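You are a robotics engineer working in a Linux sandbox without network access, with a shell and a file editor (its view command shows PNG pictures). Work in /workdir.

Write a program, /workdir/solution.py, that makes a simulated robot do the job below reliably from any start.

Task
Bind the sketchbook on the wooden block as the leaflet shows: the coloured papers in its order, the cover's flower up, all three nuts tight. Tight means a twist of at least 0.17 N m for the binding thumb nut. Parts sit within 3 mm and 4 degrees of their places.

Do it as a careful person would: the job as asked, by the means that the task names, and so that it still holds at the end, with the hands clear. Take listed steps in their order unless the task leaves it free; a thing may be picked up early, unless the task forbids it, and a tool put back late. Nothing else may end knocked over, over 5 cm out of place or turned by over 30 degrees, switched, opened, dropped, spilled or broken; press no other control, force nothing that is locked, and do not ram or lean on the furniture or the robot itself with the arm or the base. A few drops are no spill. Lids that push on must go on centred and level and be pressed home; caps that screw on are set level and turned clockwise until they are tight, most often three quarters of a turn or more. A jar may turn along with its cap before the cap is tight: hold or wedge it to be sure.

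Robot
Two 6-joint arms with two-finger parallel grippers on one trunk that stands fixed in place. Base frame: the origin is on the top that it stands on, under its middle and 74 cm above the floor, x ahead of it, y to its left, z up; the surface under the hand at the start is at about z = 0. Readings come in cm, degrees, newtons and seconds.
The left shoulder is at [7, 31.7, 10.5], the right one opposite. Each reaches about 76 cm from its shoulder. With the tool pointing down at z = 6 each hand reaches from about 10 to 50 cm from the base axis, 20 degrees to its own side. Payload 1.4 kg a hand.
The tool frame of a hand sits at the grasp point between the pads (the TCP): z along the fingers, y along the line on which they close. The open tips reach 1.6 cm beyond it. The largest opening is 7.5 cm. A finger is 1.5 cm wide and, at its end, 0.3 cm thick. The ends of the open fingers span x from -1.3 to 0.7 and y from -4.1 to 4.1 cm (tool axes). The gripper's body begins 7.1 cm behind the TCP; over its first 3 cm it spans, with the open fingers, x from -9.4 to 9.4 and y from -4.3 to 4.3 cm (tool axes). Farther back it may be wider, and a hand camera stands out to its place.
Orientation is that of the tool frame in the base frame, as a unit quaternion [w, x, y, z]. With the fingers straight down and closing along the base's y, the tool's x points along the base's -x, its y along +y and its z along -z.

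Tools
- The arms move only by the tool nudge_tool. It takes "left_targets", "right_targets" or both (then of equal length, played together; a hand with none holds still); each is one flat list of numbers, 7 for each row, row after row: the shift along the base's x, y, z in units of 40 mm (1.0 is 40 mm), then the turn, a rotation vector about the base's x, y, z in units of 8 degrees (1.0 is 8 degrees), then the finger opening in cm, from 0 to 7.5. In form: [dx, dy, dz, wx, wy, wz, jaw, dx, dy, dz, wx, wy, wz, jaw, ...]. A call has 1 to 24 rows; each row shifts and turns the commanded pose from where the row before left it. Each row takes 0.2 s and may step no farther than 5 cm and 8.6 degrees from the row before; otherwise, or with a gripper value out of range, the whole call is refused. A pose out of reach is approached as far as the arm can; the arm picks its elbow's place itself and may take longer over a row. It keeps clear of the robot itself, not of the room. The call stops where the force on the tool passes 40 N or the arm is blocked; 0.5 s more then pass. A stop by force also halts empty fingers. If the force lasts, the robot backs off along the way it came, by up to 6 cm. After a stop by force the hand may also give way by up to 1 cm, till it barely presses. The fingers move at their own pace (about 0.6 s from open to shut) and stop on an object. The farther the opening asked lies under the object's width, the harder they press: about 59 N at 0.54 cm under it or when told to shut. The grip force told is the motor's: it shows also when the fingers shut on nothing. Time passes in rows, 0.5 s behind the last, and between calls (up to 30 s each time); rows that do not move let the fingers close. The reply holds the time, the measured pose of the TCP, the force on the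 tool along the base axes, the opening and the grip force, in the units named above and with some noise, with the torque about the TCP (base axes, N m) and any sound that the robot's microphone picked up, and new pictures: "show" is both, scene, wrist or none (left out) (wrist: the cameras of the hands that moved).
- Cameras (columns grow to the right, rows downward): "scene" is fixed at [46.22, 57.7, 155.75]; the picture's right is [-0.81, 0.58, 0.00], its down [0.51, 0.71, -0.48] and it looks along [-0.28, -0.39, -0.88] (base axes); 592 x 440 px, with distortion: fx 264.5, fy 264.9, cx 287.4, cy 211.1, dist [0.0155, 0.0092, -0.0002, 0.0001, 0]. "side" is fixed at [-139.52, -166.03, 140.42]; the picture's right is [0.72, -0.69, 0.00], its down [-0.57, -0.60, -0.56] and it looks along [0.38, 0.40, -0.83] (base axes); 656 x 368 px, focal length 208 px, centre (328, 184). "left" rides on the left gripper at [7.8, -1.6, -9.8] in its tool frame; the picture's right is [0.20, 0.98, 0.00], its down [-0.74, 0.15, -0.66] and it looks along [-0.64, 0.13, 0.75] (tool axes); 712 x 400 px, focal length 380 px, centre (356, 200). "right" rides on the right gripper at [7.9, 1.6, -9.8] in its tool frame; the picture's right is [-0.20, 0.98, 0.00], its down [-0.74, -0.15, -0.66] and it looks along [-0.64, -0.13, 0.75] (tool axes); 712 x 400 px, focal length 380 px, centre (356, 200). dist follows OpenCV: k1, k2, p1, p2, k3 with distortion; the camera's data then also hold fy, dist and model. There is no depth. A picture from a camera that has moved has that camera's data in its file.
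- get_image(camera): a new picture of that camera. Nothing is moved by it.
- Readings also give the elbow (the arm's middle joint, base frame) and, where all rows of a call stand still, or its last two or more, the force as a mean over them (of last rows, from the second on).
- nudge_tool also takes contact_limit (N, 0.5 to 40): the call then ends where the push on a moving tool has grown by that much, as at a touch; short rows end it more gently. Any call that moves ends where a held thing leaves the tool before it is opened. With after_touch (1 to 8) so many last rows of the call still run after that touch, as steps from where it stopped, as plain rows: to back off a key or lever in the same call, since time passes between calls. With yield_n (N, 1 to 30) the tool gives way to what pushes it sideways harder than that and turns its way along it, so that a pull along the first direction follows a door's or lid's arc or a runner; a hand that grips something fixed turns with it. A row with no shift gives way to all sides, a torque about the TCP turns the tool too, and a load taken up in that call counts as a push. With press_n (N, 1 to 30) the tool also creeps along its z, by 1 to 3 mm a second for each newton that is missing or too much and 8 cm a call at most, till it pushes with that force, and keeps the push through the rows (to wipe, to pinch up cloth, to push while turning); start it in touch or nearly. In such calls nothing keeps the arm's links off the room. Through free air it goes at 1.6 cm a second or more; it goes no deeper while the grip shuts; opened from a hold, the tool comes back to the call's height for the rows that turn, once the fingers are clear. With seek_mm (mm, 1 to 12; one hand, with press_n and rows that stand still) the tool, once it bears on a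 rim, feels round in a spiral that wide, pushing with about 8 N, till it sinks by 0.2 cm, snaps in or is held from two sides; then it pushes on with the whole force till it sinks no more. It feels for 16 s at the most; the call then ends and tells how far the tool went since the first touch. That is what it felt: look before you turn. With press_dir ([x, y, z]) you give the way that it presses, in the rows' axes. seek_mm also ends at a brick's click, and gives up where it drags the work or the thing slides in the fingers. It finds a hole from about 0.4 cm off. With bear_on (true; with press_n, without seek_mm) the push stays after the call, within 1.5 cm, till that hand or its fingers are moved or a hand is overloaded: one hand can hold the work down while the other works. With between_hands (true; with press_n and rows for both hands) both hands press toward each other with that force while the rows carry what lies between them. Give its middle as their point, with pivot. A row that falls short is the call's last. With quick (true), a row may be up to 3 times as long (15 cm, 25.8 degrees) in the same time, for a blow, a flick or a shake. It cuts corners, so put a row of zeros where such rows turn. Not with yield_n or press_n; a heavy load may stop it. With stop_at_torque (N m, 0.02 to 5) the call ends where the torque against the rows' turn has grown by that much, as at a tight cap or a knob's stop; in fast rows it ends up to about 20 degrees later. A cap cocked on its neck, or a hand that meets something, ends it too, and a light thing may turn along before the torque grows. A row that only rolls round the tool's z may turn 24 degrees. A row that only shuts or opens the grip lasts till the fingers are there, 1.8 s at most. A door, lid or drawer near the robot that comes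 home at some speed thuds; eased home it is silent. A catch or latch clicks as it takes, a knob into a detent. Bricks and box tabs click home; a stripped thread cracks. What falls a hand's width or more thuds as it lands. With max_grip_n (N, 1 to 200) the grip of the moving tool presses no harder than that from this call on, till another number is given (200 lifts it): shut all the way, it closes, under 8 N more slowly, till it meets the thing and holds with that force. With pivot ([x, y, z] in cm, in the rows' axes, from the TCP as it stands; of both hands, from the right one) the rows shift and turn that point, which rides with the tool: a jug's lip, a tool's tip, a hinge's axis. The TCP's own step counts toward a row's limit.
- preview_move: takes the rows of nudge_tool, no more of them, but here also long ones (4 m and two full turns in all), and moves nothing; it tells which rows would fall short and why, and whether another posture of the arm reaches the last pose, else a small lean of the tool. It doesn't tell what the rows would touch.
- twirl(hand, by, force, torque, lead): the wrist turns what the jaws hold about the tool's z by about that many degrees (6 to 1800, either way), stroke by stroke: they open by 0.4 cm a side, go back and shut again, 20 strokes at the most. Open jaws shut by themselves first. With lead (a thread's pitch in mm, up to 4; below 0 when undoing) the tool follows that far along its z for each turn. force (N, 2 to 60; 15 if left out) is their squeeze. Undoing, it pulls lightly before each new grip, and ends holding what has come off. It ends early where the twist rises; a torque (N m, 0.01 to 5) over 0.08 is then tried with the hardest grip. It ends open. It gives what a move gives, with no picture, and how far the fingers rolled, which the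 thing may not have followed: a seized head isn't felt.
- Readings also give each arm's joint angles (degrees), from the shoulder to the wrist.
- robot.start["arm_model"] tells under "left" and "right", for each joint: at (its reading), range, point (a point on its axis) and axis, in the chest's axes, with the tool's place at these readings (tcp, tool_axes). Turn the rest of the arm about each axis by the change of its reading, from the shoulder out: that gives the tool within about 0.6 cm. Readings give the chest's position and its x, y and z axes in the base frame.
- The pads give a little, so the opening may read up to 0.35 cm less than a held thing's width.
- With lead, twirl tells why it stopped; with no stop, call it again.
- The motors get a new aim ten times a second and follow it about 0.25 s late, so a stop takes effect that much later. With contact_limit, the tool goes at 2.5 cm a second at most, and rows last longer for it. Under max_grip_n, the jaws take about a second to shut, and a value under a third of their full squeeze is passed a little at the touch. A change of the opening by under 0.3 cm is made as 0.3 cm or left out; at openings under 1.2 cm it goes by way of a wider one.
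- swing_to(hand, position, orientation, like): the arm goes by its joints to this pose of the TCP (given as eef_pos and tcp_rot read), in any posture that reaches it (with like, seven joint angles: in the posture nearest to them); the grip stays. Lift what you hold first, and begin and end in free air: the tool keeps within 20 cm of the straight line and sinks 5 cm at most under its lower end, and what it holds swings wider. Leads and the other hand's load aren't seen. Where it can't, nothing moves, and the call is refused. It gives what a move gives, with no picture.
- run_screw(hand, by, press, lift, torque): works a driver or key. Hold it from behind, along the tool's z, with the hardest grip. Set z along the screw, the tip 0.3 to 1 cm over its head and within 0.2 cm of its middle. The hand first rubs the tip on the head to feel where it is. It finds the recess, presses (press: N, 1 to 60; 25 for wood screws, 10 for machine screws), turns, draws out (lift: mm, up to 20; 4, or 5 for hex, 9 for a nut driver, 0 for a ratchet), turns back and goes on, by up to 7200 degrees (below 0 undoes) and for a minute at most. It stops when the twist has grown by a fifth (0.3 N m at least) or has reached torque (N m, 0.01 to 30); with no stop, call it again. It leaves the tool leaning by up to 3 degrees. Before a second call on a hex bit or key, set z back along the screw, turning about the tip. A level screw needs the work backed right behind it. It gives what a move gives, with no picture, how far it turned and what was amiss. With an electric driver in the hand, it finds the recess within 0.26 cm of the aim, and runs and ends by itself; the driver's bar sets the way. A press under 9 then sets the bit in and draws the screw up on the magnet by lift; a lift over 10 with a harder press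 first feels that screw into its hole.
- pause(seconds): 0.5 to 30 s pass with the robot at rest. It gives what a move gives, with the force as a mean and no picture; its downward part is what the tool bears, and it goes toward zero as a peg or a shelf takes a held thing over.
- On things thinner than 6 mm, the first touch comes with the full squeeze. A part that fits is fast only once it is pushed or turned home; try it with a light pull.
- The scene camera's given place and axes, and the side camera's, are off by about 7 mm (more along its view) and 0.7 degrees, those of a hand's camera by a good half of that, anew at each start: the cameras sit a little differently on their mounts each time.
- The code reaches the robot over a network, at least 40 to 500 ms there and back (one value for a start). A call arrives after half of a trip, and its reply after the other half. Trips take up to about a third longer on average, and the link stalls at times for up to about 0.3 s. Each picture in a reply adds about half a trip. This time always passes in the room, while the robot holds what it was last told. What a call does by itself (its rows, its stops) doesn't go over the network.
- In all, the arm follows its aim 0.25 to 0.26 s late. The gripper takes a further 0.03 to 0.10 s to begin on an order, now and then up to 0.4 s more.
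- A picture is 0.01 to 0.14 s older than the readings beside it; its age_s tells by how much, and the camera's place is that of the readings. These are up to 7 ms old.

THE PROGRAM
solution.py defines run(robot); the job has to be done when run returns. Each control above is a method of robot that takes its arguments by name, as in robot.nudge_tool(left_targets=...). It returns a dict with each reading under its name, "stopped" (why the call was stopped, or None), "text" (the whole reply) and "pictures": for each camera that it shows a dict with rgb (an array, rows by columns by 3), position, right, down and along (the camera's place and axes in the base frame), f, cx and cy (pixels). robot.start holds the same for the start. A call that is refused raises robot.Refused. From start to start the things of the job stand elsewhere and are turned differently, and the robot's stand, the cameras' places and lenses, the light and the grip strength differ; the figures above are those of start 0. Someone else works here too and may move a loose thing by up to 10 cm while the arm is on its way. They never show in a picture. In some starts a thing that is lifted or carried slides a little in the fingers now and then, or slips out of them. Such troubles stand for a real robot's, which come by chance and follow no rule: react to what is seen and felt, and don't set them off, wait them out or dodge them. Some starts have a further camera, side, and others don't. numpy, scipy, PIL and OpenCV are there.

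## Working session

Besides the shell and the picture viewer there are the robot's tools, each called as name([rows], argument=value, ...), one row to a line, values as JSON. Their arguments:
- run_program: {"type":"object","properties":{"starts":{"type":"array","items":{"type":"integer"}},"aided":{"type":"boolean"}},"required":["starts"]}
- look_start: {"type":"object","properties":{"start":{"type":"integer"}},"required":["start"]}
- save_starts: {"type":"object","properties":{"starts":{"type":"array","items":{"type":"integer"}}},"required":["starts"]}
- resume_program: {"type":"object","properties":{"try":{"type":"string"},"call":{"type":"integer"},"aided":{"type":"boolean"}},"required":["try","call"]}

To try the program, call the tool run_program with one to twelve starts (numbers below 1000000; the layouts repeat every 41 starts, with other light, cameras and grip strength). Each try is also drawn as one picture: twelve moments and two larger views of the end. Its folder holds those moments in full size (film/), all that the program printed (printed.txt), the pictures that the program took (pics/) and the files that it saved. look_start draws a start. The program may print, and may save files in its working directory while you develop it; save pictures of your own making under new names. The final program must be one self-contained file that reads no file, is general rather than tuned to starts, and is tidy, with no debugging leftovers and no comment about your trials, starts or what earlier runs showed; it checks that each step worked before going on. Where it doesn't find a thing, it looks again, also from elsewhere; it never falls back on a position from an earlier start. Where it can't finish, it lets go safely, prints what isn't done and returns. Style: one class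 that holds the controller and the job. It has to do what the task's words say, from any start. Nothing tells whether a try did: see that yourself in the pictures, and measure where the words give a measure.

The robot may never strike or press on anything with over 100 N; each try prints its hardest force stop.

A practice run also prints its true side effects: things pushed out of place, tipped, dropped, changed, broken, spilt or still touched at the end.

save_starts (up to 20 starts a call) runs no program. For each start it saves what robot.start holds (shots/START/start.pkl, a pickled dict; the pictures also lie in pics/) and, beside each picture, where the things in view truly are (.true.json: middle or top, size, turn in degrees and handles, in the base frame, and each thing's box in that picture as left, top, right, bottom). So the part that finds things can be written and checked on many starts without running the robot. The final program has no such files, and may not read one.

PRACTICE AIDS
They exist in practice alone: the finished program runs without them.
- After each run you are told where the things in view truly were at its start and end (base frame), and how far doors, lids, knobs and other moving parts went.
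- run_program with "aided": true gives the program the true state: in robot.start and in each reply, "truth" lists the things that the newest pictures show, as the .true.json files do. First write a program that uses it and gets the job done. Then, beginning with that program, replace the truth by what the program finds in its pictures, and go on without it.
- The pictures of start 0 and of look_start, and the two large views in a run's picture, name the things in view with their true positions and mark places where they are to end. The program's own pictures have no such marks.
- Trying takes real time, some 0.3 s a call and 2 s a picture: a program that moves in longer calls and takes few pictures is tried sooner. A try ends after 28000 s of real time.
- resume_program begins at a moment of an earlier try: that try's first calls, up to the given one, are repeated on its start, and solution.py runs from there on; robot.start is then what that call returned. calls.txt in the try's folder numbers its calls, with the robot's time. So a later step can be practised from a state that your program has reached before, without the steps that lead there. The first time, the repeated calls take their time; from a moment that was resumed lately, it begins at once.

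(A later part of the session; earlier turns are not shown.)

```bash
cd /workdir; cat src/a_geometry.py src/b_vision.py
```

```text
"""Binds the sketchbook: post bar, covers and papers, spine strip, three thumb nuts.

Lengths are in cm and angles in degrees unless they belong to a rotation vector.
The work frame lies on the table under the middle of the block, x away from the robot.
"""
from contextlib import suppress
from functools import partial
from types import SimpleNamespace

import cv2
import numpy as np
from scipy.optimize import least_squares
from scipy.spatial.distance import cdist
from scipy.spatial.transform import Rotation

LEFT, RIGHT = "left", "right"
DEG = np.pi / 180


# Rigid motions, as 4 x 4 matrices or stacks of them.

def motion(x):
    """The pose of a translation and a rotation vector."""
    x = np.asarray(x, float)
    pose = np.zeros(x.shape[:-1] + (4, 4))
    turn = Rotation.from_rotvec(x[..., 3:].reshape(-1, 3)).as_matrix()
    pose[..., :3, :3] = turn.reshape(x.shape[:-1] + (3, 3))
    pose[..., :3, 3] = x[..., :3]
    pose[..., 3, 3] = 1
    return pose


def gap(start, end):
    """Translation and rotation vector that lead from one pose to another, in the outer axes."""
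    turn = end[..., :3, :3] @ np.swapaxes(start[..., :3, :3], -1, -2)
    vector = Rotation.from_matrix(turn.reshape(-1, 3, 3)).as_rotvec().reshape(turn.shape[:-1])
    return np.concatenate([end[..., :3, 3] - start[..., :3, 3], vector], -1)


def shift(x, y, z):
    return motion([x, y, z, 0, 0, 0])


def turn(x=0, y=0, z=0):
    return motion([0, 0, 0, x * DEG, y * DEG, z * DEG])


def axes(x, y, z, origin=(0, 0, 0)):
    pose = shift(*origin)
    pose[:3, :3] = Rotation.from_matrix(np.array([x, y, z], float).T).as_matrix()
    return pose


def carry(pose, points):
    return np.asarray(points) @ np.swapaxes(pose[..., :3, :3], -1, -2) + (
        pose[..., None, :3, 3] if pose.ndim > 2 else pose[:3, 3])


def spread(along, about):
    """Six standard deviations of a pose from those of its place (cm) and its turn (degrees)."""
    return np.r_[np.ones(3) * along, np.ones(3) * about * DEG]


def heading(pose):
    return np.arctan2(pose[1, 0] - pose[0, 1], pose[0, 0] + pose[1, 1]) / DEG


inverse = np.linalg.inv
norm = np.linalg.norm
DOWN = turn(y=180)


# The arms. Joints: yaw, shoulder, elbow, wrist pitch, wrist swing, roll.

FOOT = {LEFT: (6.02, 30, 10.5), RIGHT: (6.02, -30, 10.5)}
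JOINT_PLACES = np.array([[0, 0, 0], [2, 0, 0], [0, 0, 26.4], [-6, 0, 24.5], [0, 0, 7.4], [0, 0, 0]])
JOINT_AXES = np.array([[0, 0, 1], [0, 1, 0], [0, 1, 0], [0, 1, 0], [-1, 0, 0], [0, 0, 1]])
FLANGE = shift(4.41, 0, 16.63)
LOWEST = np.array([-140, -88, 2, -88, -88, -118])
HIGHEST = np.array([140, 118, 175, 88, 88, 118])
LINK_MASSES = np.array([0, 1.5, 1.0, 0.47, 0.4, 0.7])
LINK_CENTRES = np.array([[0, 0, 0], [0, 0, 13.2], [-3, 0, 12.2], [0, 0, 3.7], [0, 0, 1], [1.5, 0, 7]])
MOUNT = {LEFT: motion(np.r_[7.87, -1.64, -9.79, np.array([-34.36, -28.0, 74.74]) * DEG]),
         RIGHT: motion(np.r_[7.84, 1.64, -9.81, np.array([-29.46, -36.25, 96.8]) * DEG])}


def link_frames(joints):
    """The frames of the six links and of the TCP, from the arm's foot."""
    turns = np.asarray(joints, float)[..., None] * DEG * JOINT_AXES
    steps = motion(np.concatenate([np.broadcast_to(JOINT_PLACES, turns.shape), turns], -1))
    frames = [steps[..., 0, :, :]]
    for k in range(1, 6):
        frames.append(frames[-1] @ steps[..., k, :, :])
    return np.stack(frames + [frames[-1] @ FLANGE], -3)


def gravity_torques(joints):
    frames = link_frames(joints)[..., :6, :, :]
    origins = frames[..., :3, 3]
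    centres = origins + (frames[..., :3, :3] @ LINK_CENTRES[..., None])[..., 0]
    beyond = np.triu(np.ones((6, 6))) * LINK_MASSES
    levers = beyond @ centres - beyond.sum(1)[:, None] * origins
    hinges = (frames[..., :3, :3] @ JOINT_AXES[..., None])[..., 0]
    return (np.cross(levers, [0, 0, -0.0981]) * hinges).sum(-1)


def joints_for(pose):
    """The joint angles for a TCP pose given from the arm's foot; NaN beyond its reach."""
    wrist = (pose @ inverse(FLANGE))[:3, 3]
    yaw = np.arctan2(wrist[1], wrist[0]) / DEG
    along = (turn(z=-yaw) @ pose)[:3, 2]
    swing = np.arcsin(np.clip(along[1], -1, 1)) / DEG
    pitch = (np.arctan2(along[0], along[2]) / DEG + 30) % 360 - 30
    roll = heading(inverse(turn(z=yaw) @ turn(y=pitch) @ turn(x=-swing)) @ pose)
    out = norm(wrist[:2]) - JOINT_PLACES[1, 0] - JOINT_PLACES[4, 2] * np.sin(pitch * DEG)
    up = wrist[2] - JOINT_PLACES[4, 2] * np.cos(pitch * DEG)
    upper, fore = norm(JOINT_PLACES[2]), norm(JOINT_PLACES[3])
    cosine = (out ** 2 + up ** 2 - upper ** 2 - fore ** 2) / (2 * upper * fore)
    if not abs(cosine) < 1:
        return np.full(6, np.nan)
    bend = np.arccos(cosine)
    shoulder = (np.arctan2(out, up) - np.arctan2(fore * np.sin(bend), upper + fore * cosine)) / DEG
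    elbow = (bend + np.arctan2(-JOINT_PLACES[3, 0], JOINT_PLACES[3, 2])) / DEG
    return np.array([yaw, shoulder, elbow, pitch - shoulder - elbow, swing, roll])


def joint_room(joints):
    """Degrees left to the nearest joint limit."""
    return np.nan_to_num(np.minimum(joints - LOWEST, HIGHEST - joints), nan=-99).min(-1)


# Shapes are lists of primitives: (kind, pose, size).

def box(centre, size):
    return "box", shift(*centre), np.array(size) / 2


def rod(centre, radius, height):
    return "rod", shift(*centre), np.array([radius, radius, height / 2])


def ring(centre, radius):
    return "ring", shift(*centre), np.array([radius, radius, 0])


def stroke(start, end):
    return "stroke", shift(*start), np.array(end) - start


def placed(pose, shape):
    return [(kind, pose @ own, size) for kind, own, size in shape]


def outline(shape, eye, step):
    """Points on the edges that face the eye, and the edges' directions there."""
    points, directions = [], []
    for kind, pose, size in shape:
        local = (eye - pose[:3, 3]) @ pose[:3, :3]
        lines, circles = [], []
        if kind == "stroke":
            lines.append((size / 2, size / 2))
        elif kind == "box":
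            for axis in np.flatnonzero(size > 0.3):
                for a, b in ((1, 1), (1, -1), (-1, 1), (-1, -1)):
                    side = np.roll([0, a, b], axis)
                    if (side * local > size).any():
                        lines.append((side * size, np.eye(3)[axis] * size))
        else:
            circles.append((size[2], 0, np.pi))
        if kind == "rod":
            facing = np.arctan2(local[1], local[0])
            half = np.arccos(min(1, size[0] / (norm(local[:2]) + 1e-9)))
            if half > 0:
                circles.append((-size[2], facing, half))
                lines += [(size * [np.cos(a), np.sin(a), 0], size * [0, 0, 1])
                          for a in (facing - half, facing + half)]
        for middle, half in lines:
            count = int(np.clip(2 * norm(half) / step, 1, 60 / step))
            t = (np.arange(count)[:, None] + 0.5) / count * 2 - 1
            points.append(carry(pose, middle + t * half))
            directions.append(np.tile(pose[:3, :3] @ half / norm(half), (count, 1)))
        for height, middle, half in circles:
            count = int(max(2 * half * size[0] / step, 4 * half, 1))
            a = middle + ((np.arange(count) + 0.5) / count * 2 - 1) * half
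            points.append(carry(pose, np.c_[size[0] * np.cos(a), size[0] * np.sin(a), height + 0 * a]))
            directions.append(np.c_[-np.sin(a), np.cos(a), 0 * a] @ pose[:3, :3].T)
    return np.vstack(points), np.vstack(directions)


def solids(shape):
    """The boxes and rods of a shape as stacks of inverse poses and half sizes."""
    kept = [(inverse(pose), size) for kind, pose, size in shape if kind in ("box", "rod")]
    return np.array([k[0] for k in kept]).reshape(-1, 4, 4), np.array([k[1] for k in kept]).reshape(-1, 1, 3)


def hidden(shape, eye, points):
    """Which points lie behind the shape's boxes and rods."""
    slim = [(kind, pose, size * [0.7, 0.7, 1] if kind == "rod" else size) for kind, pose, size in shape]
    into, half = solids(slim)
    start = carry(into, eye[None])
    ray = carry(into, points) - start + 1e-9
    half = half - np.minimum(0.1, 0.25 * half)
    near, far = (-half - start) / ray, (half - start) / ray
    enter, leave = np.minimum(near, far).max(-1), np.maximum(near, far).min(-1)
    return ((enter < leave) & (enter < 1) & (leave > 0)).any(0)


def distances(shape, points):
    """Signed distance of each point from the nearest of the shape's boxes and rods."""
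    into, half = solids(shape)
    over = np.abs(carry(into, points)) - half
    return (norm(np.maximum(over, 0), axis=-1) + np.minimum(over.max(-1), 0)).min(0, initial=99)


# Fitting shapes to the edges in pictures. A view holds a picture and its camera's pose.

INDEPENDENT_EDGES = 40  # neighbouring edge points share their errors, so a fit counts as this many at most


def pixels(view, local):
    return local[..., :2] / np.maximum(local[..., 2:], 0.5) * view.focal + view.centre


def project(view, points):
    return pixels(view, carry(inverse(view.camera), points))


def on_level(view, spots, height):
    """Where the rays through these pixels meet a level plane."""
    flat = (np.asarray(spots, float) - view.centre) / view.focal
    rays = np.concatenate([flat, np.ones(flat.shape[:-1] + (1,))], -1) @ view.camera[:3, :3].T
    return view.camera[:3, 3] + rays * ((height - view.camera[2, 3]) / rays[..., 2:])


def lookup(image, spots, border=cv2.BORDER_REPLICATE):
    flat = spots.reshape(-1, spots.shape[-2], 2).astype(np.float32)
    values = cv2.remap(image, flat, None, cv2.INTER_LINEAR, borderMode=border)
    return values.reshape(spots.shape[:-1] + image.shape[2:])


def in_sight(view, points):
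    """Which points are in the picture and not behind a hand."""
    spots = np.round(project(view, points)).astype(int)
    height, width = view.free.shape
    return view.free[spots[..., 1].clip(0, height - 1), spots[..., 0].clip(0, width - 1)] > 0


def seen_edges(view, shape, pose, others, step, framed=True):
    eye = view.camera[:3, 3]
    points, directions = outline(shape, carry(inverse(pose), eye), step)
    world = carry(pose, points)
    keep = in_sight(view, world) if framed else np.ones(len(points), bool)
    keep[keep] = ~hidden(placed(pose, shape) + others, eye, world[keep])
    return points[keep], directions[keep]


def edge_geometry(view, pose, points, directions, pivot):
    """Pixels and normals of model edges, and how they shift with a small motion about the pivot."""
    into = inverse(view.camera) @ pose
    local = carry(into, points)
    spots = pixels(view, local)
    along = pixels(view, local + 0.01 * directions @ into[:3, :3].T) - spots
    normals = along[:, ::-1] * [-1, 1] / (norm(along, axis=1)[:, None] + 1e-12)
    depth = np.maximum(local[:, 2:], 0.5)
    slope = np.c_[normals, -(normals * local[:, :2] / depth).sum(1)] * view.focal / depth @ into[:3, :3]
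    return spots, normals, np.c_[slope, np.cross(points - pivot, slope)]


def nearby_edges(view, spots, normals, reach):
    """Offsets and weights of the three strongest edges along each normal."""
    across, along = np.arange(-reach - 2, reach + 2.1, 0.5), np.arange(-2, 2.1, 1)
    grid = (spots[:, None, None] + along[:, None, None] * (normals[:, ::-1] * [1, -1])[:, None, None]
            + across[:, None] * normals[:, None, None])
    profile = lookup(view.image, grid).mean(1)
    rise = profile[:, 3:] - profile[:, :-3]
    slope = norm(rise, axis=2)
    contrast = norm(rise / (profile[:, 3:] + profile[:, :-3] + 50) * 2, axis=2)[:, 1:-1]
    before, here, after = slope[:, :-2], slope[:, 1:-1], slope[:, 2:]
    peaks = np.where((here >= before) & (here > after), contrast, 0)
    offsets = across[1:-4] + 0.75 + 0.25 * (before - after) / np.minimum(before - 2 * here + after, -1e-6)
    best = np.argsort(-peaks, 1)[:, :3]
    weights = np.clip((np.take_along_axis(peaks, best, 1) - 0.03) / 0.1, 0, 1)
    return np.take_along_axis(offsets, best, 1), weights


def edge_distances(view, known=np.nan):
    """For eight directions, each pixel's distance from an edge that runs that way and is not a known one."""
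    if view.distances is None:
        smooth = cv2.GaussianBlur(view.image, (0, 0), 0.8)
        dx, dy = cv2.Sobel(smooth, -1, 1, 0) / 8, cv2.Sobel(smooth, -1, 0, 1) / 8
        grain = np.percentile(np.hypot(dx, dy).max(2), 25)
        dx, dy = (slope / np.maximum(smooth + 25, 130 * grain) for slope in (dx, dy))
        angle = np.arctan2(2 * (dx * dy).sum(2), (dx * dx - dy * dy).sum(2)) / 2 + np.pi / 2
        edges = cv2.Canny((dx * 2000).astype(np.int16), (dy * 2000).astype(np.int16), 35, 60, L2gradient=True)
        edges = (edges > 0) & (view.free > 0) & ~(np.abs(np.sin(angle - known)) < 0.25)
        view.distances = np.array([
            cv2.distanceTransform(np.uint8(~(edges & (np.abs(np.sin(angle - k * np.pi / 8)) < 0.3))), cv2.DIST_L2, 3)
            for k in range(8)]).clip(0, 60).astype(np.uint8)
    return view.distances


def unexplained(view, shape):
    """A copy of the view whose edges leave out those of the shape."""
    spots, normals, _ = edge_geometry(view, np.eye(4), *seen_edges(view, shape, np.eye(4), [], 0.25), 0)
    known = np.full(view.free.shape, np.nan, np.float32)
    for (column, row), (x, y) in zip(np.round(spots), normals):
        cv2.circle(known, (int(column), int(row)), 3, float(np.arctan2(x, -y)), -1)
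    copy = SimpleNamespace(**{**vars(view), "distances": None})
    edge_distances(copy, known)
    return copy


def edge_score(view, poses, points, directions, width):
    """For each pose, how well the model's points fall on edges that run their way."""
    into = (inverse(view.camera) @ poses).astype(np.float32)
    spots = pixels(view, carry(into, points.astype(np.float32)))
    along = pixels(view, carry(into, (points + 0.1 * directions).astype(np.float32))) - spots
    way = np.round(np.arctan2(along[..., 1], along[..., 0]) * 8 / np.pi).astype(int) % 8
    column = np.round(spots[..., 0]).clip(0, view.free.shape[1] - 1).astype(int)
    row = np.round(spots[..., 1]).clip(0, view.free.shape[0] - 1).astype(int)
    near = np.maximum(0, 1 - edge_distances(view)[way, row, column] / width)
    return ((near - 0.3) * (view.free[row, column] > 0)).sum(-1)


def about(pivot, x):
    return shift(*pivot) @ motion(x) @ shift(*-pivot)


def search_pose(views, shape, pose, covariance, others, pivot, step, count):
    """The best of many poses drawn round the expected one, narrowed down in rounds."""
    random = np.random.default_rng(0)
    models, slopes = [], []
    for view in views:
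        points, directions = seen_edges(view, shape, pose, others, step, framed=False)
        spots, _, slope = edge_geometry(view, pose, points, directions, pivot)
        leeway = 2 * np.sqrt(((slope @ covariance) * slope).sum(1))[:, None]
        near = np.flatnonzero((np.abs(spots - view.centre) < view.centre + np.minimum(leeway, 120)).all(1))
        near = random.permutation(near)[:300]
        models.append((view, points[near], directions[near]))
        slopes.append(slope[near])
    slopes = np.vstack(slopes)
    if len(slopes) < 8:
        return pose
    tries = random.multivariate_normal(np.zeros(6), covariance, count)
    for width in (16, 11, 8, 6, 4):
        score = np.concatenate([sum(edge_score(view, pose @ about(pivot, part), points, directions, width)
                                    for view, points, directions in models)
                                for part in np.array_split(tries, len(tries) // 1000 + 1)])
        best = tries[np.argsort(-score)[:count // 200 + 8]]
        jitter = inverse(inverse(covariance) + slopes.T @ slopes / len(slopes) / (0.17 * width) ** 2)
        tries = np.repeat(best, 40, 0) + random.multivariate_normal(np.zeros(6), jitter, 40 * len(best))
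        tries[::40] = best
    return pose @ about(pivot, best[0])


def fit_pose(views, shape, expected, doubt, others=(), pivot=(0, 0, 0), step=0.4, tries=0,
             reaches=(6, 4, 3, 2)):
    """Fits a shape's pose to the edges in the views.

    doubt is the spread or covariance of the expected pose, in the shape's axes and about the pivot.
    Gives the pose, its information matrix, and the number and share of edge points that matched.
    """
    covariance = np.diag(doubt ** 2) if doubt.ndim == 1 else doubt
    pivot, others, prior = np.array(pivot, float), list(others), inverse(covariance)
    pose = search_pose(views, shape, expected, covariance, others, pivot, step, tries) if tries else expected
    for reach in reaches:
        matches = []
        for view in views:
            points, directions = seen_edges(view, shape, pose, others, step)
            if len(points):
                spots, normals, _ = edge_geometry(view, pose, points, directions, pivot)
                offsets, weights = nearby_edges(view, spots, normals, reach)
                matches.append((view, points, directions, spots, normals, offsets, weights))
        if not matches:
            return SimpleNamespace(pose=pose, information=np.zeros((6, 6)), matched=0, share=0)
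        for round_ in range(6):
            scale = max(0.5, reach / (1.5 + 0.7 * round_))
            information, pull, trust = np.zeros((6, 6)), np.zeros(6), []
            for view, points, directions, spots, normals, offsets, weights in matches:
                now, _, slope = edge_geometry(view, pose, points, directions, pivot)
                misses = offsets - ((now - spots) * normals).sum(1)[:, None]
                votes = weights * np.exp(-0.5 * (misses / scale) ** 2)
                votes /= votes.sum(1)[:, None] + 0.1
                information += slope.T @ (slope * votes.sum(1)[:, None]) / scale ** 2
                pull += slope.T @ (votes * misses).sum(1) / scale ** 2
                trust.append(votes.sum(1))
            moved = gap(np.eye(4), shift(*-pivot) @ inverse(expected) @ pose @ shift(*pivot))
            worth = 1 / (1 + sum(part.sum() for part in trust) / INDEPENDENT_EDGES)
            pose = pose @ about(pivot, np.linalg.solve(worth * information + prior, worth * pull - prior @ moved))
    good = np.concatenate(trust) > 0.5
    return SimpleNamespace(pose=pose, information=information, matched=good.sum(), share=good.mean())
```

```bash
cd /workdir; cat src/c_world.py src/d_control.py
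```

```text
# The hands, in their tool frames.

FINGER_EDGES = np.array([[[0.60, 0.25, 1.50], [0.58, 0.64, -0.60]], [[0.60, 0.69, -1.12], [0.60, 1.78, -3.72]],
                         [[-0.65, -0.04, 1.39], [-4.65, 0.19, -3.02]], [[0.46, 0.01, 1.57], [0.51, 0.20, 1.61]]])
FINGER_SECTIONS = np.array([[1.6, -0.65, 0.62, 0.25], [-0.8, -2.6, 0.62, 0.68], [-4.8, -6.4, 0.7, 2.3],
                            [-6.5, -9.0, 1.1, 2.5]])  # z, x from, x to, thickness
FINGERTIP = 1.6
WIDEST = 7.5


def finger_edges(opening):
    return [stroke(*((edge + [0, opening / 2, 0]) * [1, side, 1])) for side in (-1, 1) for edge in FINGER_EDGES]


def hand_hulls(opening):
    """Convex pieces that together cover the hand in its own camera."""
    hulls = [np.array([(x, y, z) for x in (-3, 1.1) for y in (-4.6, 4.6) for z in (-6.3, -8)])]
    for side in (-1, 1):
        for pair in zip(FINGER_SECTIONS, FINGER_SECTIONS[1:]):
            hulls.append(np.array([(x, side * (opening / 2 + y), z)
                                   for z, back, front, thick in pair for x in (back, front) for y in (0, thick)]))
    return hulls


def hand_balls(hand, opening):
    """Balls (centre, radius) that stand for the hand in clearance checks."""
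    balls = [(*MOUNT[hand][:3, 3] * t + [0, 0, -10.6 + 9.79 * t], radius)
             for t, radius in ((0.3, 1), (0.5, 1), (0.7, 1), (1, 2))]
    balls += [(x, y, -8.7, 1.7) for x in (-7.8, -5.4, -3, -0.6) for y in (-2.8, 0, 2.8)]
    balls += [(-4.41, 0, -12, 3.2), (-4.41, 0, -16, 4)]
    for z in (1.45, 0.7, 0, -0.8, -1.7, -2.7, -3.8, -5, -6.2):
        back, front, thick = (np.interp(-z, -FINGER_SECTIONS[:, 0], FINGER_SECTIONS[:, k]) for k in (1, 2, 3))
        for x in np.linspace(back + thick / 2, front - thick / 2, int((front - back) / 1.5) + 2):
            balls += [(x, side * (opening + thick) / 2, z, thick / 2) for side in (-1, 1)]
    return np.array(balls)


def shape_balls(shape):
    balls = []
    for kind, pose, size in shape:
        if kind in ("box", "rod"):
            grid = np.meshgrid(*[np.linspace(-half, half, int(half) + 1) if half >= 1 else [0] for half in size])
            balls += [(*point, max(size.min(), 0.3)) for point in carry(pose, np.stack(grid, -1).reshape(-1, 3))]
    return np.array(balls)


# Balls (link, centre, radius) that stand for the arm, and the camera mast between the arms in the base frame.
FOOT_BALLS = [(0, (0, 0, z), 6.2) for z in (-8.5, -5, -1.5)]
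UPPER_BALLS = [(1, (0, 0, z), 4.3) for z in np.linspace(0, 26.4, 9)]
ARM_BALLS = (FOOT_BALLS + UPPER_BALLS + [(2, (-4, 0, 2), 7)] + [(2, (-6, 0, z), 4) for z in (8, 12, 16, 20)]
             + [(3, (0, 0, z), 3.8) for z in (0, 4)] + [(3, (-7.3, 0, 7.4), 4.2)])
MAST = [box((0, 0, 50), (5, 5, 100)), box((0, 0, 3), (13, 13, 6))]


# The binding kit. Holes and posts lie along y. A part's origin is its middle; the bar's is on top of its plate.

BOARD_TOP, BLOCK_TOP = 0.9, 5.9
PITCH = 5.2
POSTS = (0, -PITCH, PITCH)
HOLE_RADIUS = 0.35
GROOVE_X = 2.7
BAR_THICK, POST_TOP = 0.4, 4.7
SHEET_WIDTH, SHEET_LENGTH, SHEET_HOLES = 11.8, 14.8, 4.8
STRIP_THICK = 0.5
NUTS = ("nut 1", "nut 2", "nut 3")
NUT_RADIUS, NUT_HEIGHT = 1.2, 1.2
RACK_Y, RACK_X = 25.5, (-7.2, -3.2, 0.8, 4.8)
STRIP_REST = shift(-15.5, -27, 2.15)
SLOTS = {"blue paper": (0, -1), "back cover": (1, -1), "brown paper": (2, -1), "yellow paper": (3, -1),
         "front cover": (0, 1), "green paper": (1, 1), "white paper": (2, 1), "pink paper": (3, 1)}
ORDER = ("back cover", "white paper", "yellow paper", "pink paper", "blue paper", "green paper", "brown paper",
         "front cover")


def thickness(sheet):
    return 0.3 if "cover" in sheet else 0.5


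STACK_TOP = BLOCK_TOP + sum(map(thickness, ORDER))


def slot_pose(place, side):
    """A sheet upright in the rack, holes down."""
    return axes((0, 0, -1), (0, -side, 0), (-side, 0, 0),
                (RACK_X[place], side * RACK_Y, BOARD_TOP + SHEET_WIDTH / 2))


def sheet_shape(thick):
    return [box((0, 0, 0), (SHEET_WIDTH, SHEET_LENGTH, thick))]


def holes(x, thick):
    return [ring((x, y, thick / 2), HOLE_RADIUS) for y in POSTS]


def board_shape():
    shape = [box((-6, 0, BOARD_TOP / 2), (30, 80, BOARD_TOP))]
    for side in (-1, 1):
        shape += [box((-4.85, side * 6.8, 1.4), (0.6, 2.8, 1)), box((0, side * 9.5, 1.4), (3.2, 0.9, 1)),
                  box((-15.5, -27 + side * 2.75, 1.4), (5, 1, 1))]
        faces = sorted(RACK_X[place] + a * (thickness(name) / 2 + 0.1)
                       for name, (place, rack) in SLOTS.items() if rack == side for a in (-1, 1))
        ends = np.reshape([faces[0] - 1.25, *faces, faces[-1] + 1.25], (-1, 2))
        shape += [box(((a + b) / 2, side * RACK_Y + y, 2.4), (b - a, 1.5, 3)) for a, b in ends for y in (-2.7, 2.7)]
    return shape


GROOVE_CORNERS = [np.array([GROOVE_X + a * 0.88, b * 7.08, BLOCK_TOP]) for a, b in ((1, 1), (1, -1), (-1, -1), (-1, 1))]
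BLOCK = [box((0, 0, 3.4), (9, 18, 5))] + [stroke(GROOVE_CORNERS[k - 1], GROOVE_CORNERS[k]) for k in range(4)]
TIPS = [ring((0, y, POST_TOP), 0.22) for y in POSTS]
BAR = [box((0, 0, -0.16), (1.58, 13.92, 0.32))] + [rod((0, y, 2.275), 0.3, 4.55) for y in POSTS] + TIPS
STRIP = [box((0, 0, 0), (2.2, SHEET_LENGTH, STRIP_THICK))] + holes(0, STRIP_THICK)
NUT = [rod((0, 0, 0.14), NUT_RADIUS, 0.72), ring((0, 0, NUT_HEIGHT / 2), 0.32)]
NUT_FROM_AFAR = [rod((0, 0, 0.16), 1.15, 0.88), ring((0, 0, NUT_HEIGHT / 2), 0.3)]
SEAT = shift(GROOVE_X, 0, BLOCK_TOP - 0.02)
FINISHED = [box((GROOVE_X - SHEET_HOLES, 0, 8), (SHEET_WIDTH, SHEET_LENGTH, 4))] + placed(SEAT, BAR)

# Where loose parts may lie.

def floor_spots(step):
    """A grid of places on the board and on the table round it."""
    x, y = (part.ravel() for part in np.meshgrid(np.arange(-32, 13, step), np.arange(-45, 48, step)))
    return np.c_[x, y, BOARD_TOP * ((np.abs(x + 6) < 15) & (np.abs(y) < 40))]


def resting_ways(name):
    """Pairs of the poses in which a part can rest and the places at which it can do so."""
    if name == "bar":
        return [([turn(z=yaw) @ shift(0, 0, BAR_THICK) for yaw in range(0, 180, 6)], floor_spots(0.7)),
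                ([turn(z=yaw) @ shift(-2, 0, 0.8) @ turn(y=96) for yaw in range(0, 360, 6)], floor_spots(0.7))]
    if name == "strip":
        return [([np.eye(4)], STRIP_REST[None, :3, 3]),
                ([turn(z=yaw) @ shift(0, 0, STRIP_THICK / 2) for yaw in range(0, 180, 6)], floor_spots(0.7))]
    cover = np.array([(x, y, STACK_TOP) for x in np.arange(-8, 2, 0.25) for y in np.arange(-7.5, 7.5, 0.25)])
    ways = [([shift(0, 0, NUT_HEIGHT / 2)], np.vstack([floor_spots(0.25), cover]))]
    for yaw, out, half in ((0, 15, 40), (90, 40, 15), (180, 15, 40), (270, 40, 15)):
        x, y = (part.ravel() for part in np.meshgrid(out + np.arange(0.5, 1.3, 0.25), np.arange(-half, half, 0.25)))
        ways.append(([turn(z=yaw) @ shift(0, 0, height) @ turn(y=tilt) for height, tilt in ((0.85, 27), (1.1, 53))],
                     carry(shift(-6, 0, 0) @ turn(z=yaw), np.c_[x, y, 0 * x])))
    return ways


# The table, the cloth beside the board, the walls to the left and behind, and the leaflet's stand.
KEEP_OUT = [box((0, 0, -10), (300, 300, 20)), box((6, -62, 4), (44, 40, 8)), box((0, 56.5, 40), (200, 20, 100)),
            box((36, 0, 40), (20, 200, 100))] + placed(shift(10.5, 0, 0) @ turn(y=19), [box((5, 0, 14), (10, 46, 30))])


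# Postures and grasps.

SURVEY = {LEFT: ([20, 0, 82, 85, -40, -90], [45, 0, 82, 85, -40, -90], [70, 0, 82, 85, -40, -90],
                 [100, 20, 70, 85, -50, -85], [90, -20, 110, 80, -35, -65], [80, -5, 80, 85, -20, -65],
                 [-5, 0, 82, 85, -40, -90], [-30, 10, 70, 80, -20, -95], [-30, -20, 102, 80, 0, -30],
                 [-20, -20, 102, 85, 40, 90], [15, 10, 72, 85, 40, 90], [30, -20, 102, 75, 0, 30]),
          RIGHT: ([60, 25, 50, 85, 40, 90], [45, 15, 67, 85, 40, 90], [60, 20, 62, 70, 0, 0],
                  [70, 20, 62, 85, -40, -90], [76, 38, 74, 2, -50, 105])}
PARKED = {LEFT: [60, -15, 92, 75, 0, 0], RIGHT: [25, -25, 120, 15, 0, 90]}
APPROACH = 5.5
SHEET_OPENING = 2.6
ALONG_SHEET = axes((0, 1, 0), (0, 0, 1), (1, 0, 0))
LEFT_GRASP = shift(-4.3, 5.8, 0) @ turn(z=-35) @ ALONG_SHEET
RIGHT_GRASP = shift(-5.2, -5.5, 0) @ turn(z=22) @ ALONG_SHEET
SHEET_VIEW = shift(-7, -5, 10) @ turn(z=45) @ ALONG_SHEET
HANDOVER = shift(-2, -16, 24) @ turn(z=30) @ turn(y=20)
WATCH = shift(1, 0, 38) @ turn(z=232) @ turn(x=172) @ turn(y=-15)


def pinch(height, lean, yaw=0, along=0):
    """A grasp from above with the fingertips at this height in the part, leaning about their closing line."""
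    return shift(0, along, height) @ turn(z=yaw) @ DOWN @ turn(y=-lean) @ shift(0, 0, -FINGERTIP)


# Per loose part: jaw opening, width and force of the grip, half its width and the depth of its underside, how far
# it may lean when it is put down, and (cost, turn of the part, grasp) for fitting it and for only moving it.
NUT_GRASP = pinch(-0.3, 14)
NUT_START, STROKE_START, STROKE_END = 40, 80, -60
NUT_OPENING = 3.4
NUT_TORQUE = 0.25
SPARE_PLACES = [(x, y) for x in (-17, -14) for y in range(-9, 25, 3)]
LOOSE = {
    "bar": SimpleNamespace(
        opening=2.6, width=0.6, force=200, half=0.8, under=BAR_THICK, leans=(0, -6, 6, -12, 12),
        fitting=[(abs(yaw) / 40 + abs(lean - 5) / 20, flip, pinch(1.8, lean, yaw))
                 for flip in (0, 180) for yaw in range(-60, 61, 20) for lean in range(-15, 36, 10)],
        moving=[(abs(lean) / 40 + back, flip, pinch(0.9, lean) @ shift(0, 0, -back))
                for flip in (0, 180) for lean in range(-60, 61, 5) for back in (0, 0.15, 0.3)]),
    "strip": SimpleNamespace(
        opening=3.8, width=2.2, force=200, half=1.1, under=STRIP_THICK / 2, leans=(0,), moving=[],
        fitting=[(abs(lean - 10) / 20 + 9 * (height + 0.15), flip, pinch(height, lean, -90 * side, -1.3 * side))
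                 for flip in (0, 180) for side in (-1, 1) for lean in (-10, 0, 10, 20) for height in (-0.15, -0.05)]),
    "nut": SimpleNamespace(
        opening=4.2, width=2.4, force=25, half=NUT_RADIUS, under=NUT_HEIGHT / 2, leans=(0, -10, 10, -20, 20, -30, 30),
        fitting=[(abs(flip) / 200 + abs(lean - 14) / 8, flip, pinch(-0.3, lean))
                 for flip in range(-180, 180, 15) for lean in (0, 7, 14, 21)],
        moving=[(abs(flip) / 200 + abs(lean) / 20 + 3 * back, flip, pinch(-0.3, lean) @ shift(0, 0, -back))
                for flip in range(-180, 180, 15) for lean in range(-60, 61, 10) for back in (0, 0.3)])}
LOOSE.update({name: LOOSE["nut"] for name in NUTS})
class Binder:
    """Drives both arms by sight and does the job."""

    class Failed(Exception):
        """A step could not be done."""

    class Short(Failed):
        """An arm could not follow its rows."""

    def __init__(self, robot):
        self.robot = robot
        self.state = robot.start
        self.opening = {hand: WIDEST for hand in FOOT}
        # Per arm: its foot in the work frame, joint offsets, joint give per N m, and its camera's mount.
        self.prior = {hand: np.r_[np.add(FOOT[hand], (-38, -36, 0)), np.zeros(9), 0, 0.03, 0.03, 0.7, 0.6, 0.6,
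                                  np.zeros(6)] for hand in FOOT}
        self.doubt = {hand: np.r_[5, 5, 0.7, np.array([1.2, 1.2, 3]) * DEG, 0.01, 1.5, 1.5, 4, 3, 3,
                                  0.01, 0.15, 0.15, 0.6, 0.6, 0.8, 0.25, 0.25, 0.5, [0.3 * DEG] * 3] for hand in FOOT}
        self.model = {hand: self.prior[hand].copy() for hand in FOOT}
        self.covariance = {hand: np.diag(self.doubt[hand] ** 2) for hand in FOOT}
        self.trim = {hand: np.eye(4) for hand in FOOT}
        self.sightings = {hand: [] for hand in FOOT}
        self.mounts = {hand: [] for hand in FOOT}
        self.shapes = {"board": board_shape(), "block": BLOCK, "bar": BAR, "strip": STRIP}
        self.shapes.update({name: NUT for name in NUTS})
        self.poses = {"board": np.eye(4), "block": np.eye(4), "strip": STRIP_REST}
        for name, slot in SLOTS.items():
            self.shapes[name] = sheet_shape(thickness(name))
            self.poses[name] = slot_pose(*slot)
        self.held = {}
        self.held_width = {}
        self.last_seen = {}
        self.threaded = []
        self.random = np.random.default_rng(0)

    # Where the arms are.

    def reading(self, hand):
        """The TCP's pose as the motors tell it, from the arm's foot."""
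        w, x, y, z = self.state[hand + "_tcp_rot"]
        return motion(np.r_[np.subtract(self.state[hand + "_eef_pos"], FOOT[hand]),
                            Rotation.from_quat([x, y, z, w]).as_rotvec()])

    @staticmethod
    def picture_pose(picture):
        return axes(picture["right"], picture["down"], picture["along"], picture["position"])

    def joints(self, hand):
        return joints_for(self.reading(hand))

    @staticmethod
    def true_links(model, joints):
        return motion(model[:6]) @ link_frames(joints + model[6:12] + model[12:18] * gravity_torques(joints))

    def true_camera(self, hand, model, joints):
        return self.true_links(model, joints)[..., 6, :, :] @ MOUNT[hand] @ motion(model[18:])

    def tool(self, hand):
        """The TCP's true pose in the work frame."""
        return self.trim[hand] @ self.true_links(self.model[hand], self.joints(hand))[6]

    def solve(self, hand, pose):
        """The joint readings at which the TCP truly has this pose."""
        model = self.model[hand]
        true = joints_for(inverse(self.trim[hand] @ motion(model[:6])) @ pose)
        if np.isnan(true).any():
            return true
        rough = true - model[6:12] - model[12:18] * gravity_torques(true)
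        return true - model[6:12] - model[12:18] * gravity_torques(rough)

    def calibrate(self, hand):
        """Refits the arm's model to all its sightings of the board and of its own fingers."""
        joints, cameras, weights = (np.array(part) for part in zip(*self.sightings[hand]))

        def misses(model):
            errors = (weights @ gap(self.true_camera(hand, model, joints), cameras)[..., None])[..., 0]
            errors /= (1 + (errors ** 2).sum(1, keepdims=True) / 20) ** 0.25
            return np.concatenate([errors.ravel(), (model - self.prior[hand]) / self.doubt[hand]]
                                  + [weight @ (model[18:] - mount) for mount, weight in self.mounts[hand]])

        result = least_squares(misses, self.model[hand], x_scale=self.doubt[hand], max_nfev=8)
        self.model[hand] = result.x
        self.covariance[hand] = inverse(result.jac.T @ result.jac)

    # What is where.

    def pose_of(self, name):
        for hand, (held, in_hand) in self.held.items():
            if held == name:
                return self.tool(hand) @ in_hand
        return self.poses[name]

    def scene(self, without=()):
        names = list(self.poses) + [name for name, _ in self.held.values()]
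        return [part for name in dict.fromkeys(names) if name not in without
                for part in placed(self.pose_of(name), self.shapes[name])]

    def balls(self, hand, joints, opening, load):
        """Centres and radii of the balls that cover an arm, its hand and a load, for rows of joint angles."""
        links = self.trim[hand] @ self.true_links(self.model[hand], joints)
        on_hand = hand_balls(hand, opening)
        if load:
            on_hand = np.vstack([on_hand, shape_balls(placed(load[1], self.shapes[load[0]]))])
        centres = [carry(links[:, link], [place]) for link, place, _ in ARM_BALLS]
        return (np.concatenate(centres + [carry(links[:, 6], on_hand[:, :3])], 1),
                np.r_[[radius for _, _, radius in ARM_BALLS], on_hand[:, 3]])

    def clearance(self, hand, joints, opening=None, load=None, without=(), extra=()):
        """For rows of joint angles, the least distance of the arm from the things, the other arm and itself."""
        other = RIGHT if hand == LEFT else LEFT
        centres, radii = self.balls(hand, joints, self.opening[hand] if opening is None else opening, load)
        things = self.scene(tuple(without) + ((load[0],) if load else ())) + KEEP_OUT + list(extra)
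        things += placed(motion(self.model[hand][:6]) @ shift(*-np.array(FOOT[hand])), MAST)
        theirs, their_radii = self.balls(other, self.joints(other)[None], self.opening[other], None)
        points = centres.reshape(-1, 3)
        apart = np.minimum(distances(things, points), (cdist(points, theirs[0]) - their_radii).min(1))
        apart = (apart.reshape(len(joints), -1) - radii)[:, len(FOOT_BALLS):]
        inner, outer = slice(len(FOOT_BALLS + UPPER_BALLS)), slice(len(ARM_BALLS), None)
        own = norm(centres[:, outer, None] - centres[:, None, inner], axis=-1) - radii[outer, None] - radii[inner]
        return np.minimum(apart.min(1), own.min((1, 2)))

    # Looking.

    def snap(self, hand):
        """A view from a hand's camera, placed by the arm's model."""
        picture = self.robot.get_image(camera=hand)["pictures"][hand]
        read = shift(*-np.array(FOOT[hand])) @ self.picture_pose(picture) @ inverse(MOUNT[hand])
        view = SimpleNamespace(
            hand=hand, joints=joints_for(read), rgb=picture["rgb"], focal=picture["f"], distances=None,
            centre=np.array([picture["cx"], picture["cy"]]) - 0.5, opening=self.state[hand + "_width"],
            image=cv2.GaussianBlur(picture["rgb"].astype(np.float32), (0, 0), 0.6))
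        view.camera = self.trim[hand] @ self.true_camera(hand, self.model[hand], view.joints)
        self.mask_hands(view)
        return view

    def mask_hands(self, view):
        hand, other = view.hand, RIGHT if view.hand == LEFT else LEFT
        covered = np.zeros(view.rgb.shape[:2], np.uint8)
        into = inverse(MOUNT[hand] @ motion(self.model[hand][18:]))
        for hull in hand_hulls(view.opening):
            cv2.fillConvexPoly(covered, cv2.convexHull(np.int32(pixels(view, carry(into, hull)))), 1)
        centres, radii = self.balls(other, self.joints(other)[None], self.opening[other], None)
        for centre, radius in zip(carry(inverse(view.camera), centres[0]), radii):
            if centre[2] > max(radius, 0.5 * norm(centre)):
                size = (radius + 0.5) * view.focal * norm(centre) / centre[2] ** 2
                cv2.circle(covered, tuple(int(k) for k in pixels(view, centre)), int(size), 1, -1)
        covered[[0, -1]] = covered[:, [0, -1]] = 1
        view.free = 1 - cv2.dilate(covered, np.ones((7, 7), np.uint8))
        view.distances = None

    def sight_fingers(self, view):
        """Finds the camera's mount from the outline of the open fingers."""
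        mount = MOUNT[view.hand]
        own = SimpleNamespace(**{**vars(view), "camera": mount, "distances": None,
                                 "free": np.pad(np.ones_like(view.free)[5:-5, 5:-5], 5)})
        fit = fit_pose([own], finger_edges(view.opening), np.eye(4), np.r_[0.4, 0.3, 0.45, [0.3 * DEG] * 3],
                       pivot=mount[:3, 3], step=0.15, tries=3000)
        if fit.share > 0.88:
            to_camera = np.kron(np.eye(2), mount[:3, :3].T)
            weight = self.weight(to_camera @ fit.information @ to_camera.T, spread(0.03, 0.05))
            self.mounts[view.hand].append((gap(np.eye(4), inverse(mount) @ inverse(fit.pose) @ mount), weight))
            self.model[view.hand][18:] = np.median([seen for seen, _ in self.mounts[view.hand]], 0)
            self.mask_hands(view)

    @staticmethod
    def weight(information, floor):
        """Whitening matrix of a fit's pose, with allowance for model errors."""
        covariance = 9 * inverse(information + np.diag(spread(20, 50) ** -2)) + np.diag(floor ** 2)
        return inverse(np.linalg.cholesky(covariance))

    def locate(self, view):
        """Finds the view's camera from the edges of the board and its things, and learns from it."""
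        hand, model = view.hand, self.model[view.hand]
        camera = self.true_camera(hand, model, view.joints)
        nudged = [self.true_camera(hand, model + step, view.joints) for step in np.diag(self.doubt[hand] * 1e-3)]
        slopes = gap(camera, np.array(nudged)).T / (self.doubt[hand] * 1e-3)
        doubt = 1.5 * slopes @ self.covariance[hand] @ slopes.T + np.diag(spread(0.12, 0.25) ** 2)
        carried = [name for name, _ in self.held.values()]
        fixed = self.scene(carried)
        in_front = [part for name in carried for part in placed(self.pose_of(name), self.shapes[name])]
        view.camera = camera
        vague = np.sqrt(np.trace(doubt[:3, :3]) + 900 * np.trace(doubt[3:, 3:]))
        for widen, tries in ((1, 0), (3, 4000))[int(vague > 0.5):] if vague < 1.5 else ((1, 40000),):
            fit = fit_pose([view], fixed, np.eye(4), widen * doubt, in_front, camera[:3, 3], 0.5, tries,
                           (12, 8, 5, 3, 2) if tries else (6, 4, 3, 2))
            view.located = fit.share > (0.6 if vague < 1.5 else 0.72) and fit.matched > 60
            if view.located:
                view.camera = inverse(fit.pose) @ camera
                kept = [seen for seen in self.sightings[hand] if np.abs(seen[0] - view.joints).max() > 3]
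                weight = self.weight(fit.information, spread(0.07, 0.15))
                self.sightings[hand] = kept + [(view.joints, view.camera, weight)]
                self.calibrate(hand)
                break
        self.trim[hand] = view.camera @ inverse(self.true_camera(hand, self.model[hand], view.joints))
        return fit

    def look(self, hand):
        view = self.snap(hand)
        if len(self.mounts[hand]) < 4 and view.opening > WIDEST - 0.2:
            self.sight_fingers(view)
        self.locate(view)
        return view

    def sight(self, views, name, doubt, shape=None, expected=None, tries=0, step=0.25):
        """Fits one thing's pose near where it is expected."""
        fit = partial(fit_pose, views, shape or self.shapes[name], self.pose_of(name) if expected is None else expected,
                      doubt, self.scene([name]), step=step)
        near = fit()
        if not tries:
            return near
        searched = fit(tries=tries)
        return searched if searched.share > near.share + 0.02 else near

    # Moving.

    def play(self, hand, steps, **options):
        """Sends rows of shifts and turns; tells whether all of them ran."""
        for first in range(0, len(steps), 24):
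            rows = [np.r_[step[:3] / 4, step[3:] / DEG / 8, self.opening[hand]] for step in steps[first:first + 24]]
            self.state = self.robot.nudge_tool(**{hand + "_targets": np.concatenate(rows).tolist()}, **options)
            if hand in self.held and self.state[hand + "_width"] < self.held_width[hand] / 2:
                raise self.lose(hand)
            if self.state["stopped"]:
                if not {"contact_limit", "stop_at_torque"} & set(options):
                    raise self.Failed("the %s arm was stopped: %s" % (hand, self.state["stopped"]))
                return False
            if "out of reach" in self.state["text"]:
                raise self.Short("the %s arm fell short" % hand)
        return True

    def step(self, hand, change, pace=1.5, **options):
        """Moves by a shift and a rotation vector, at pace cm a row."""
        count = int(max(norm(change[:3]) / pace, norm(change[3:]) / DEG / min(4 * pace, 7))) + 1
        return self.play(hand, [change / count] * count, **options)

    def way_to(self, hand, pose):
        joints = self.solve(hand, pose)
        if np.isnan(joints).any():
            raise self.Failed("a pose is out of reach")
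        return gap(self.reading(hand), link_frames(joints)[6])

    def line(self, hand, pose, pace=1.5, within=0.12, corrections=3, **options):
        """Goes straight to a pose, then makes up for the sag until it is within so many cm."""
        if not self.step(hand, self.way_to(hand, pose), pace, **options):
            return False
        for _ in range(corrections):
            rest = self.way_to(hand, pose)
            if norm(rest[:3]) < within and norm(rest[3:]) < 3.5 * within * DEG:
                break
            self.step(hand, rest, pace)
        return True

    def route(self, hand, goal, wanted):
        """Corners of a clear path in joint space."""
        start, load, margin = self.joints(hand), self.held.get(hand), wanted
        ends = self.clearance(hand, np.array([start, goal]), load=load) - 0.25

        def clear(a, b):
            count = int(np.abs(b - a).max() / 2.5) + 2
            along = self.random.permutation(np.linspace(a, b, count))
            for joints in np.array_split(along, count // 6 + 1):
                away = np.abs(joints[:, None] - [start, goal]).max(-1)
                if (self.clearance(hand, joints, load=load) < np.minimum(margin, (ends + away / 12).min(1))).any():
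                    return False
            return True

        if clear(start, goal):
            return [start, goal]
        reached = {0: [start], 1: [goal]}
        for attempt in range(300):
            margin = wanted * min(1, 1.5 - attempt / 240)
            middle = start + (goal - start) * self.random.uniform(0, 1) + [0, -10, -5, 0, 0, 0]
            via = np.clip(middle + self.random.normal(0, 8 + attempt / 8, 6), LOWEST + 5, HIGHEST - 5)
            if self.clearance(hand, via[None], load=load)[0] < margin:
                continue
            sides = [side for side in reached if clear(reached[side][0], via)]
            if len(sides) == 2:
                return [start, via, goal]
            for side in sides:
                for other in reached[1 - side][1:][-3:]:
                    if clear(via, other):
                        return [start, other, via, goal] if side else [start, via, other, goal]
                reached[side].append(via)
        raise self.Failed("no clear way for the %s arm" % hand)

    def swing(self, hand, goal, pace=3.5):
        """Goes round everything to these joint angles; takes a wider way where the arm falls short."""
        self.trim[hand] = np.eye(4)
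        for margin in (2.0, 3.5, 5.0):
            corners, steps = self.route(hand, np.array(goal, float), margin), []
            for a, b in zip(corners, corners[1:]):
                fine = link_frames(np.linspace(a, b, 21))[:, 6]
                moves = gap(fine[:-1], fine[1:])
                count = int(20 * max(norm(moves[:, :3], axis=1).max() / pace,
                                     norm(moves[:, 3:], axis=1).max() / DEG / (2 * pace))) + 1
                tools = link_frames(np.linspace(a, b, count + 1))[:, 6]
                steps += list(gap(tools[:-1], tools[1:]))
            with suppress(self.Short):
                return self.play(hand, steps)
        raise self.Failed("the %s arm did not get to its place" % hand)

    def through(self, hand, poses, pace=1.5, **options):
        """Goes through these poses in one go, starting from the first, where the hand is taken to be."""
        joints = np.array([self.solve(hand, pose) for pose in poses])
        if np.isnan(joints).any():
            raise self.Failed("a pose is out of reach")
        readings, steps = link_frames(joints)[:, 6], []
        for change in gap(readings[:-1], readings[1:]):
            count = int(max(norm(change[:3]) / pace, norm(change[3:]) / DEG / 8.3)) + 1
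            steps += [change / count] * count
        return self.play(hand, steps, **options)

    def back_off(self, hand, by, pace=1.5):
        self.step(hand, np.r_[-by * self.tool(hand)[:3, 2], 0, 0, 0], pace)

    def lift(self, hand, by, pace=0.8, **options):
        return self.step(hand, np.array([0, 0, by, 0, 0, 0.0]), pace, **options)

    def travel(self, hand, pose, pace=3.5, within=0.3):
        """Goes round everything to this pose."""
        self.trim[hand] = np.eye(4)
        goal = self.solve(hand, pose)
        if joint_room(goal) < 0:
            raise self.Failed("a pose is out of reach")
        self.swing(hand, goal, pace)
        rest = self.way_to(hand, pose)
        if norm(rest[:3]) > within or norm(rest[3:]) > 3.5 * within * DEG:
            self.line(hand, pose, within=within)

    def jaws(self, hand, opening, **options):
        """Sets the opening and gives the one that was reached."""
        self.opening[hand] = opening
        self.play(hand, [np.zeros(6)] * 2, **options)
        return self.state[hand + "_width"]
```

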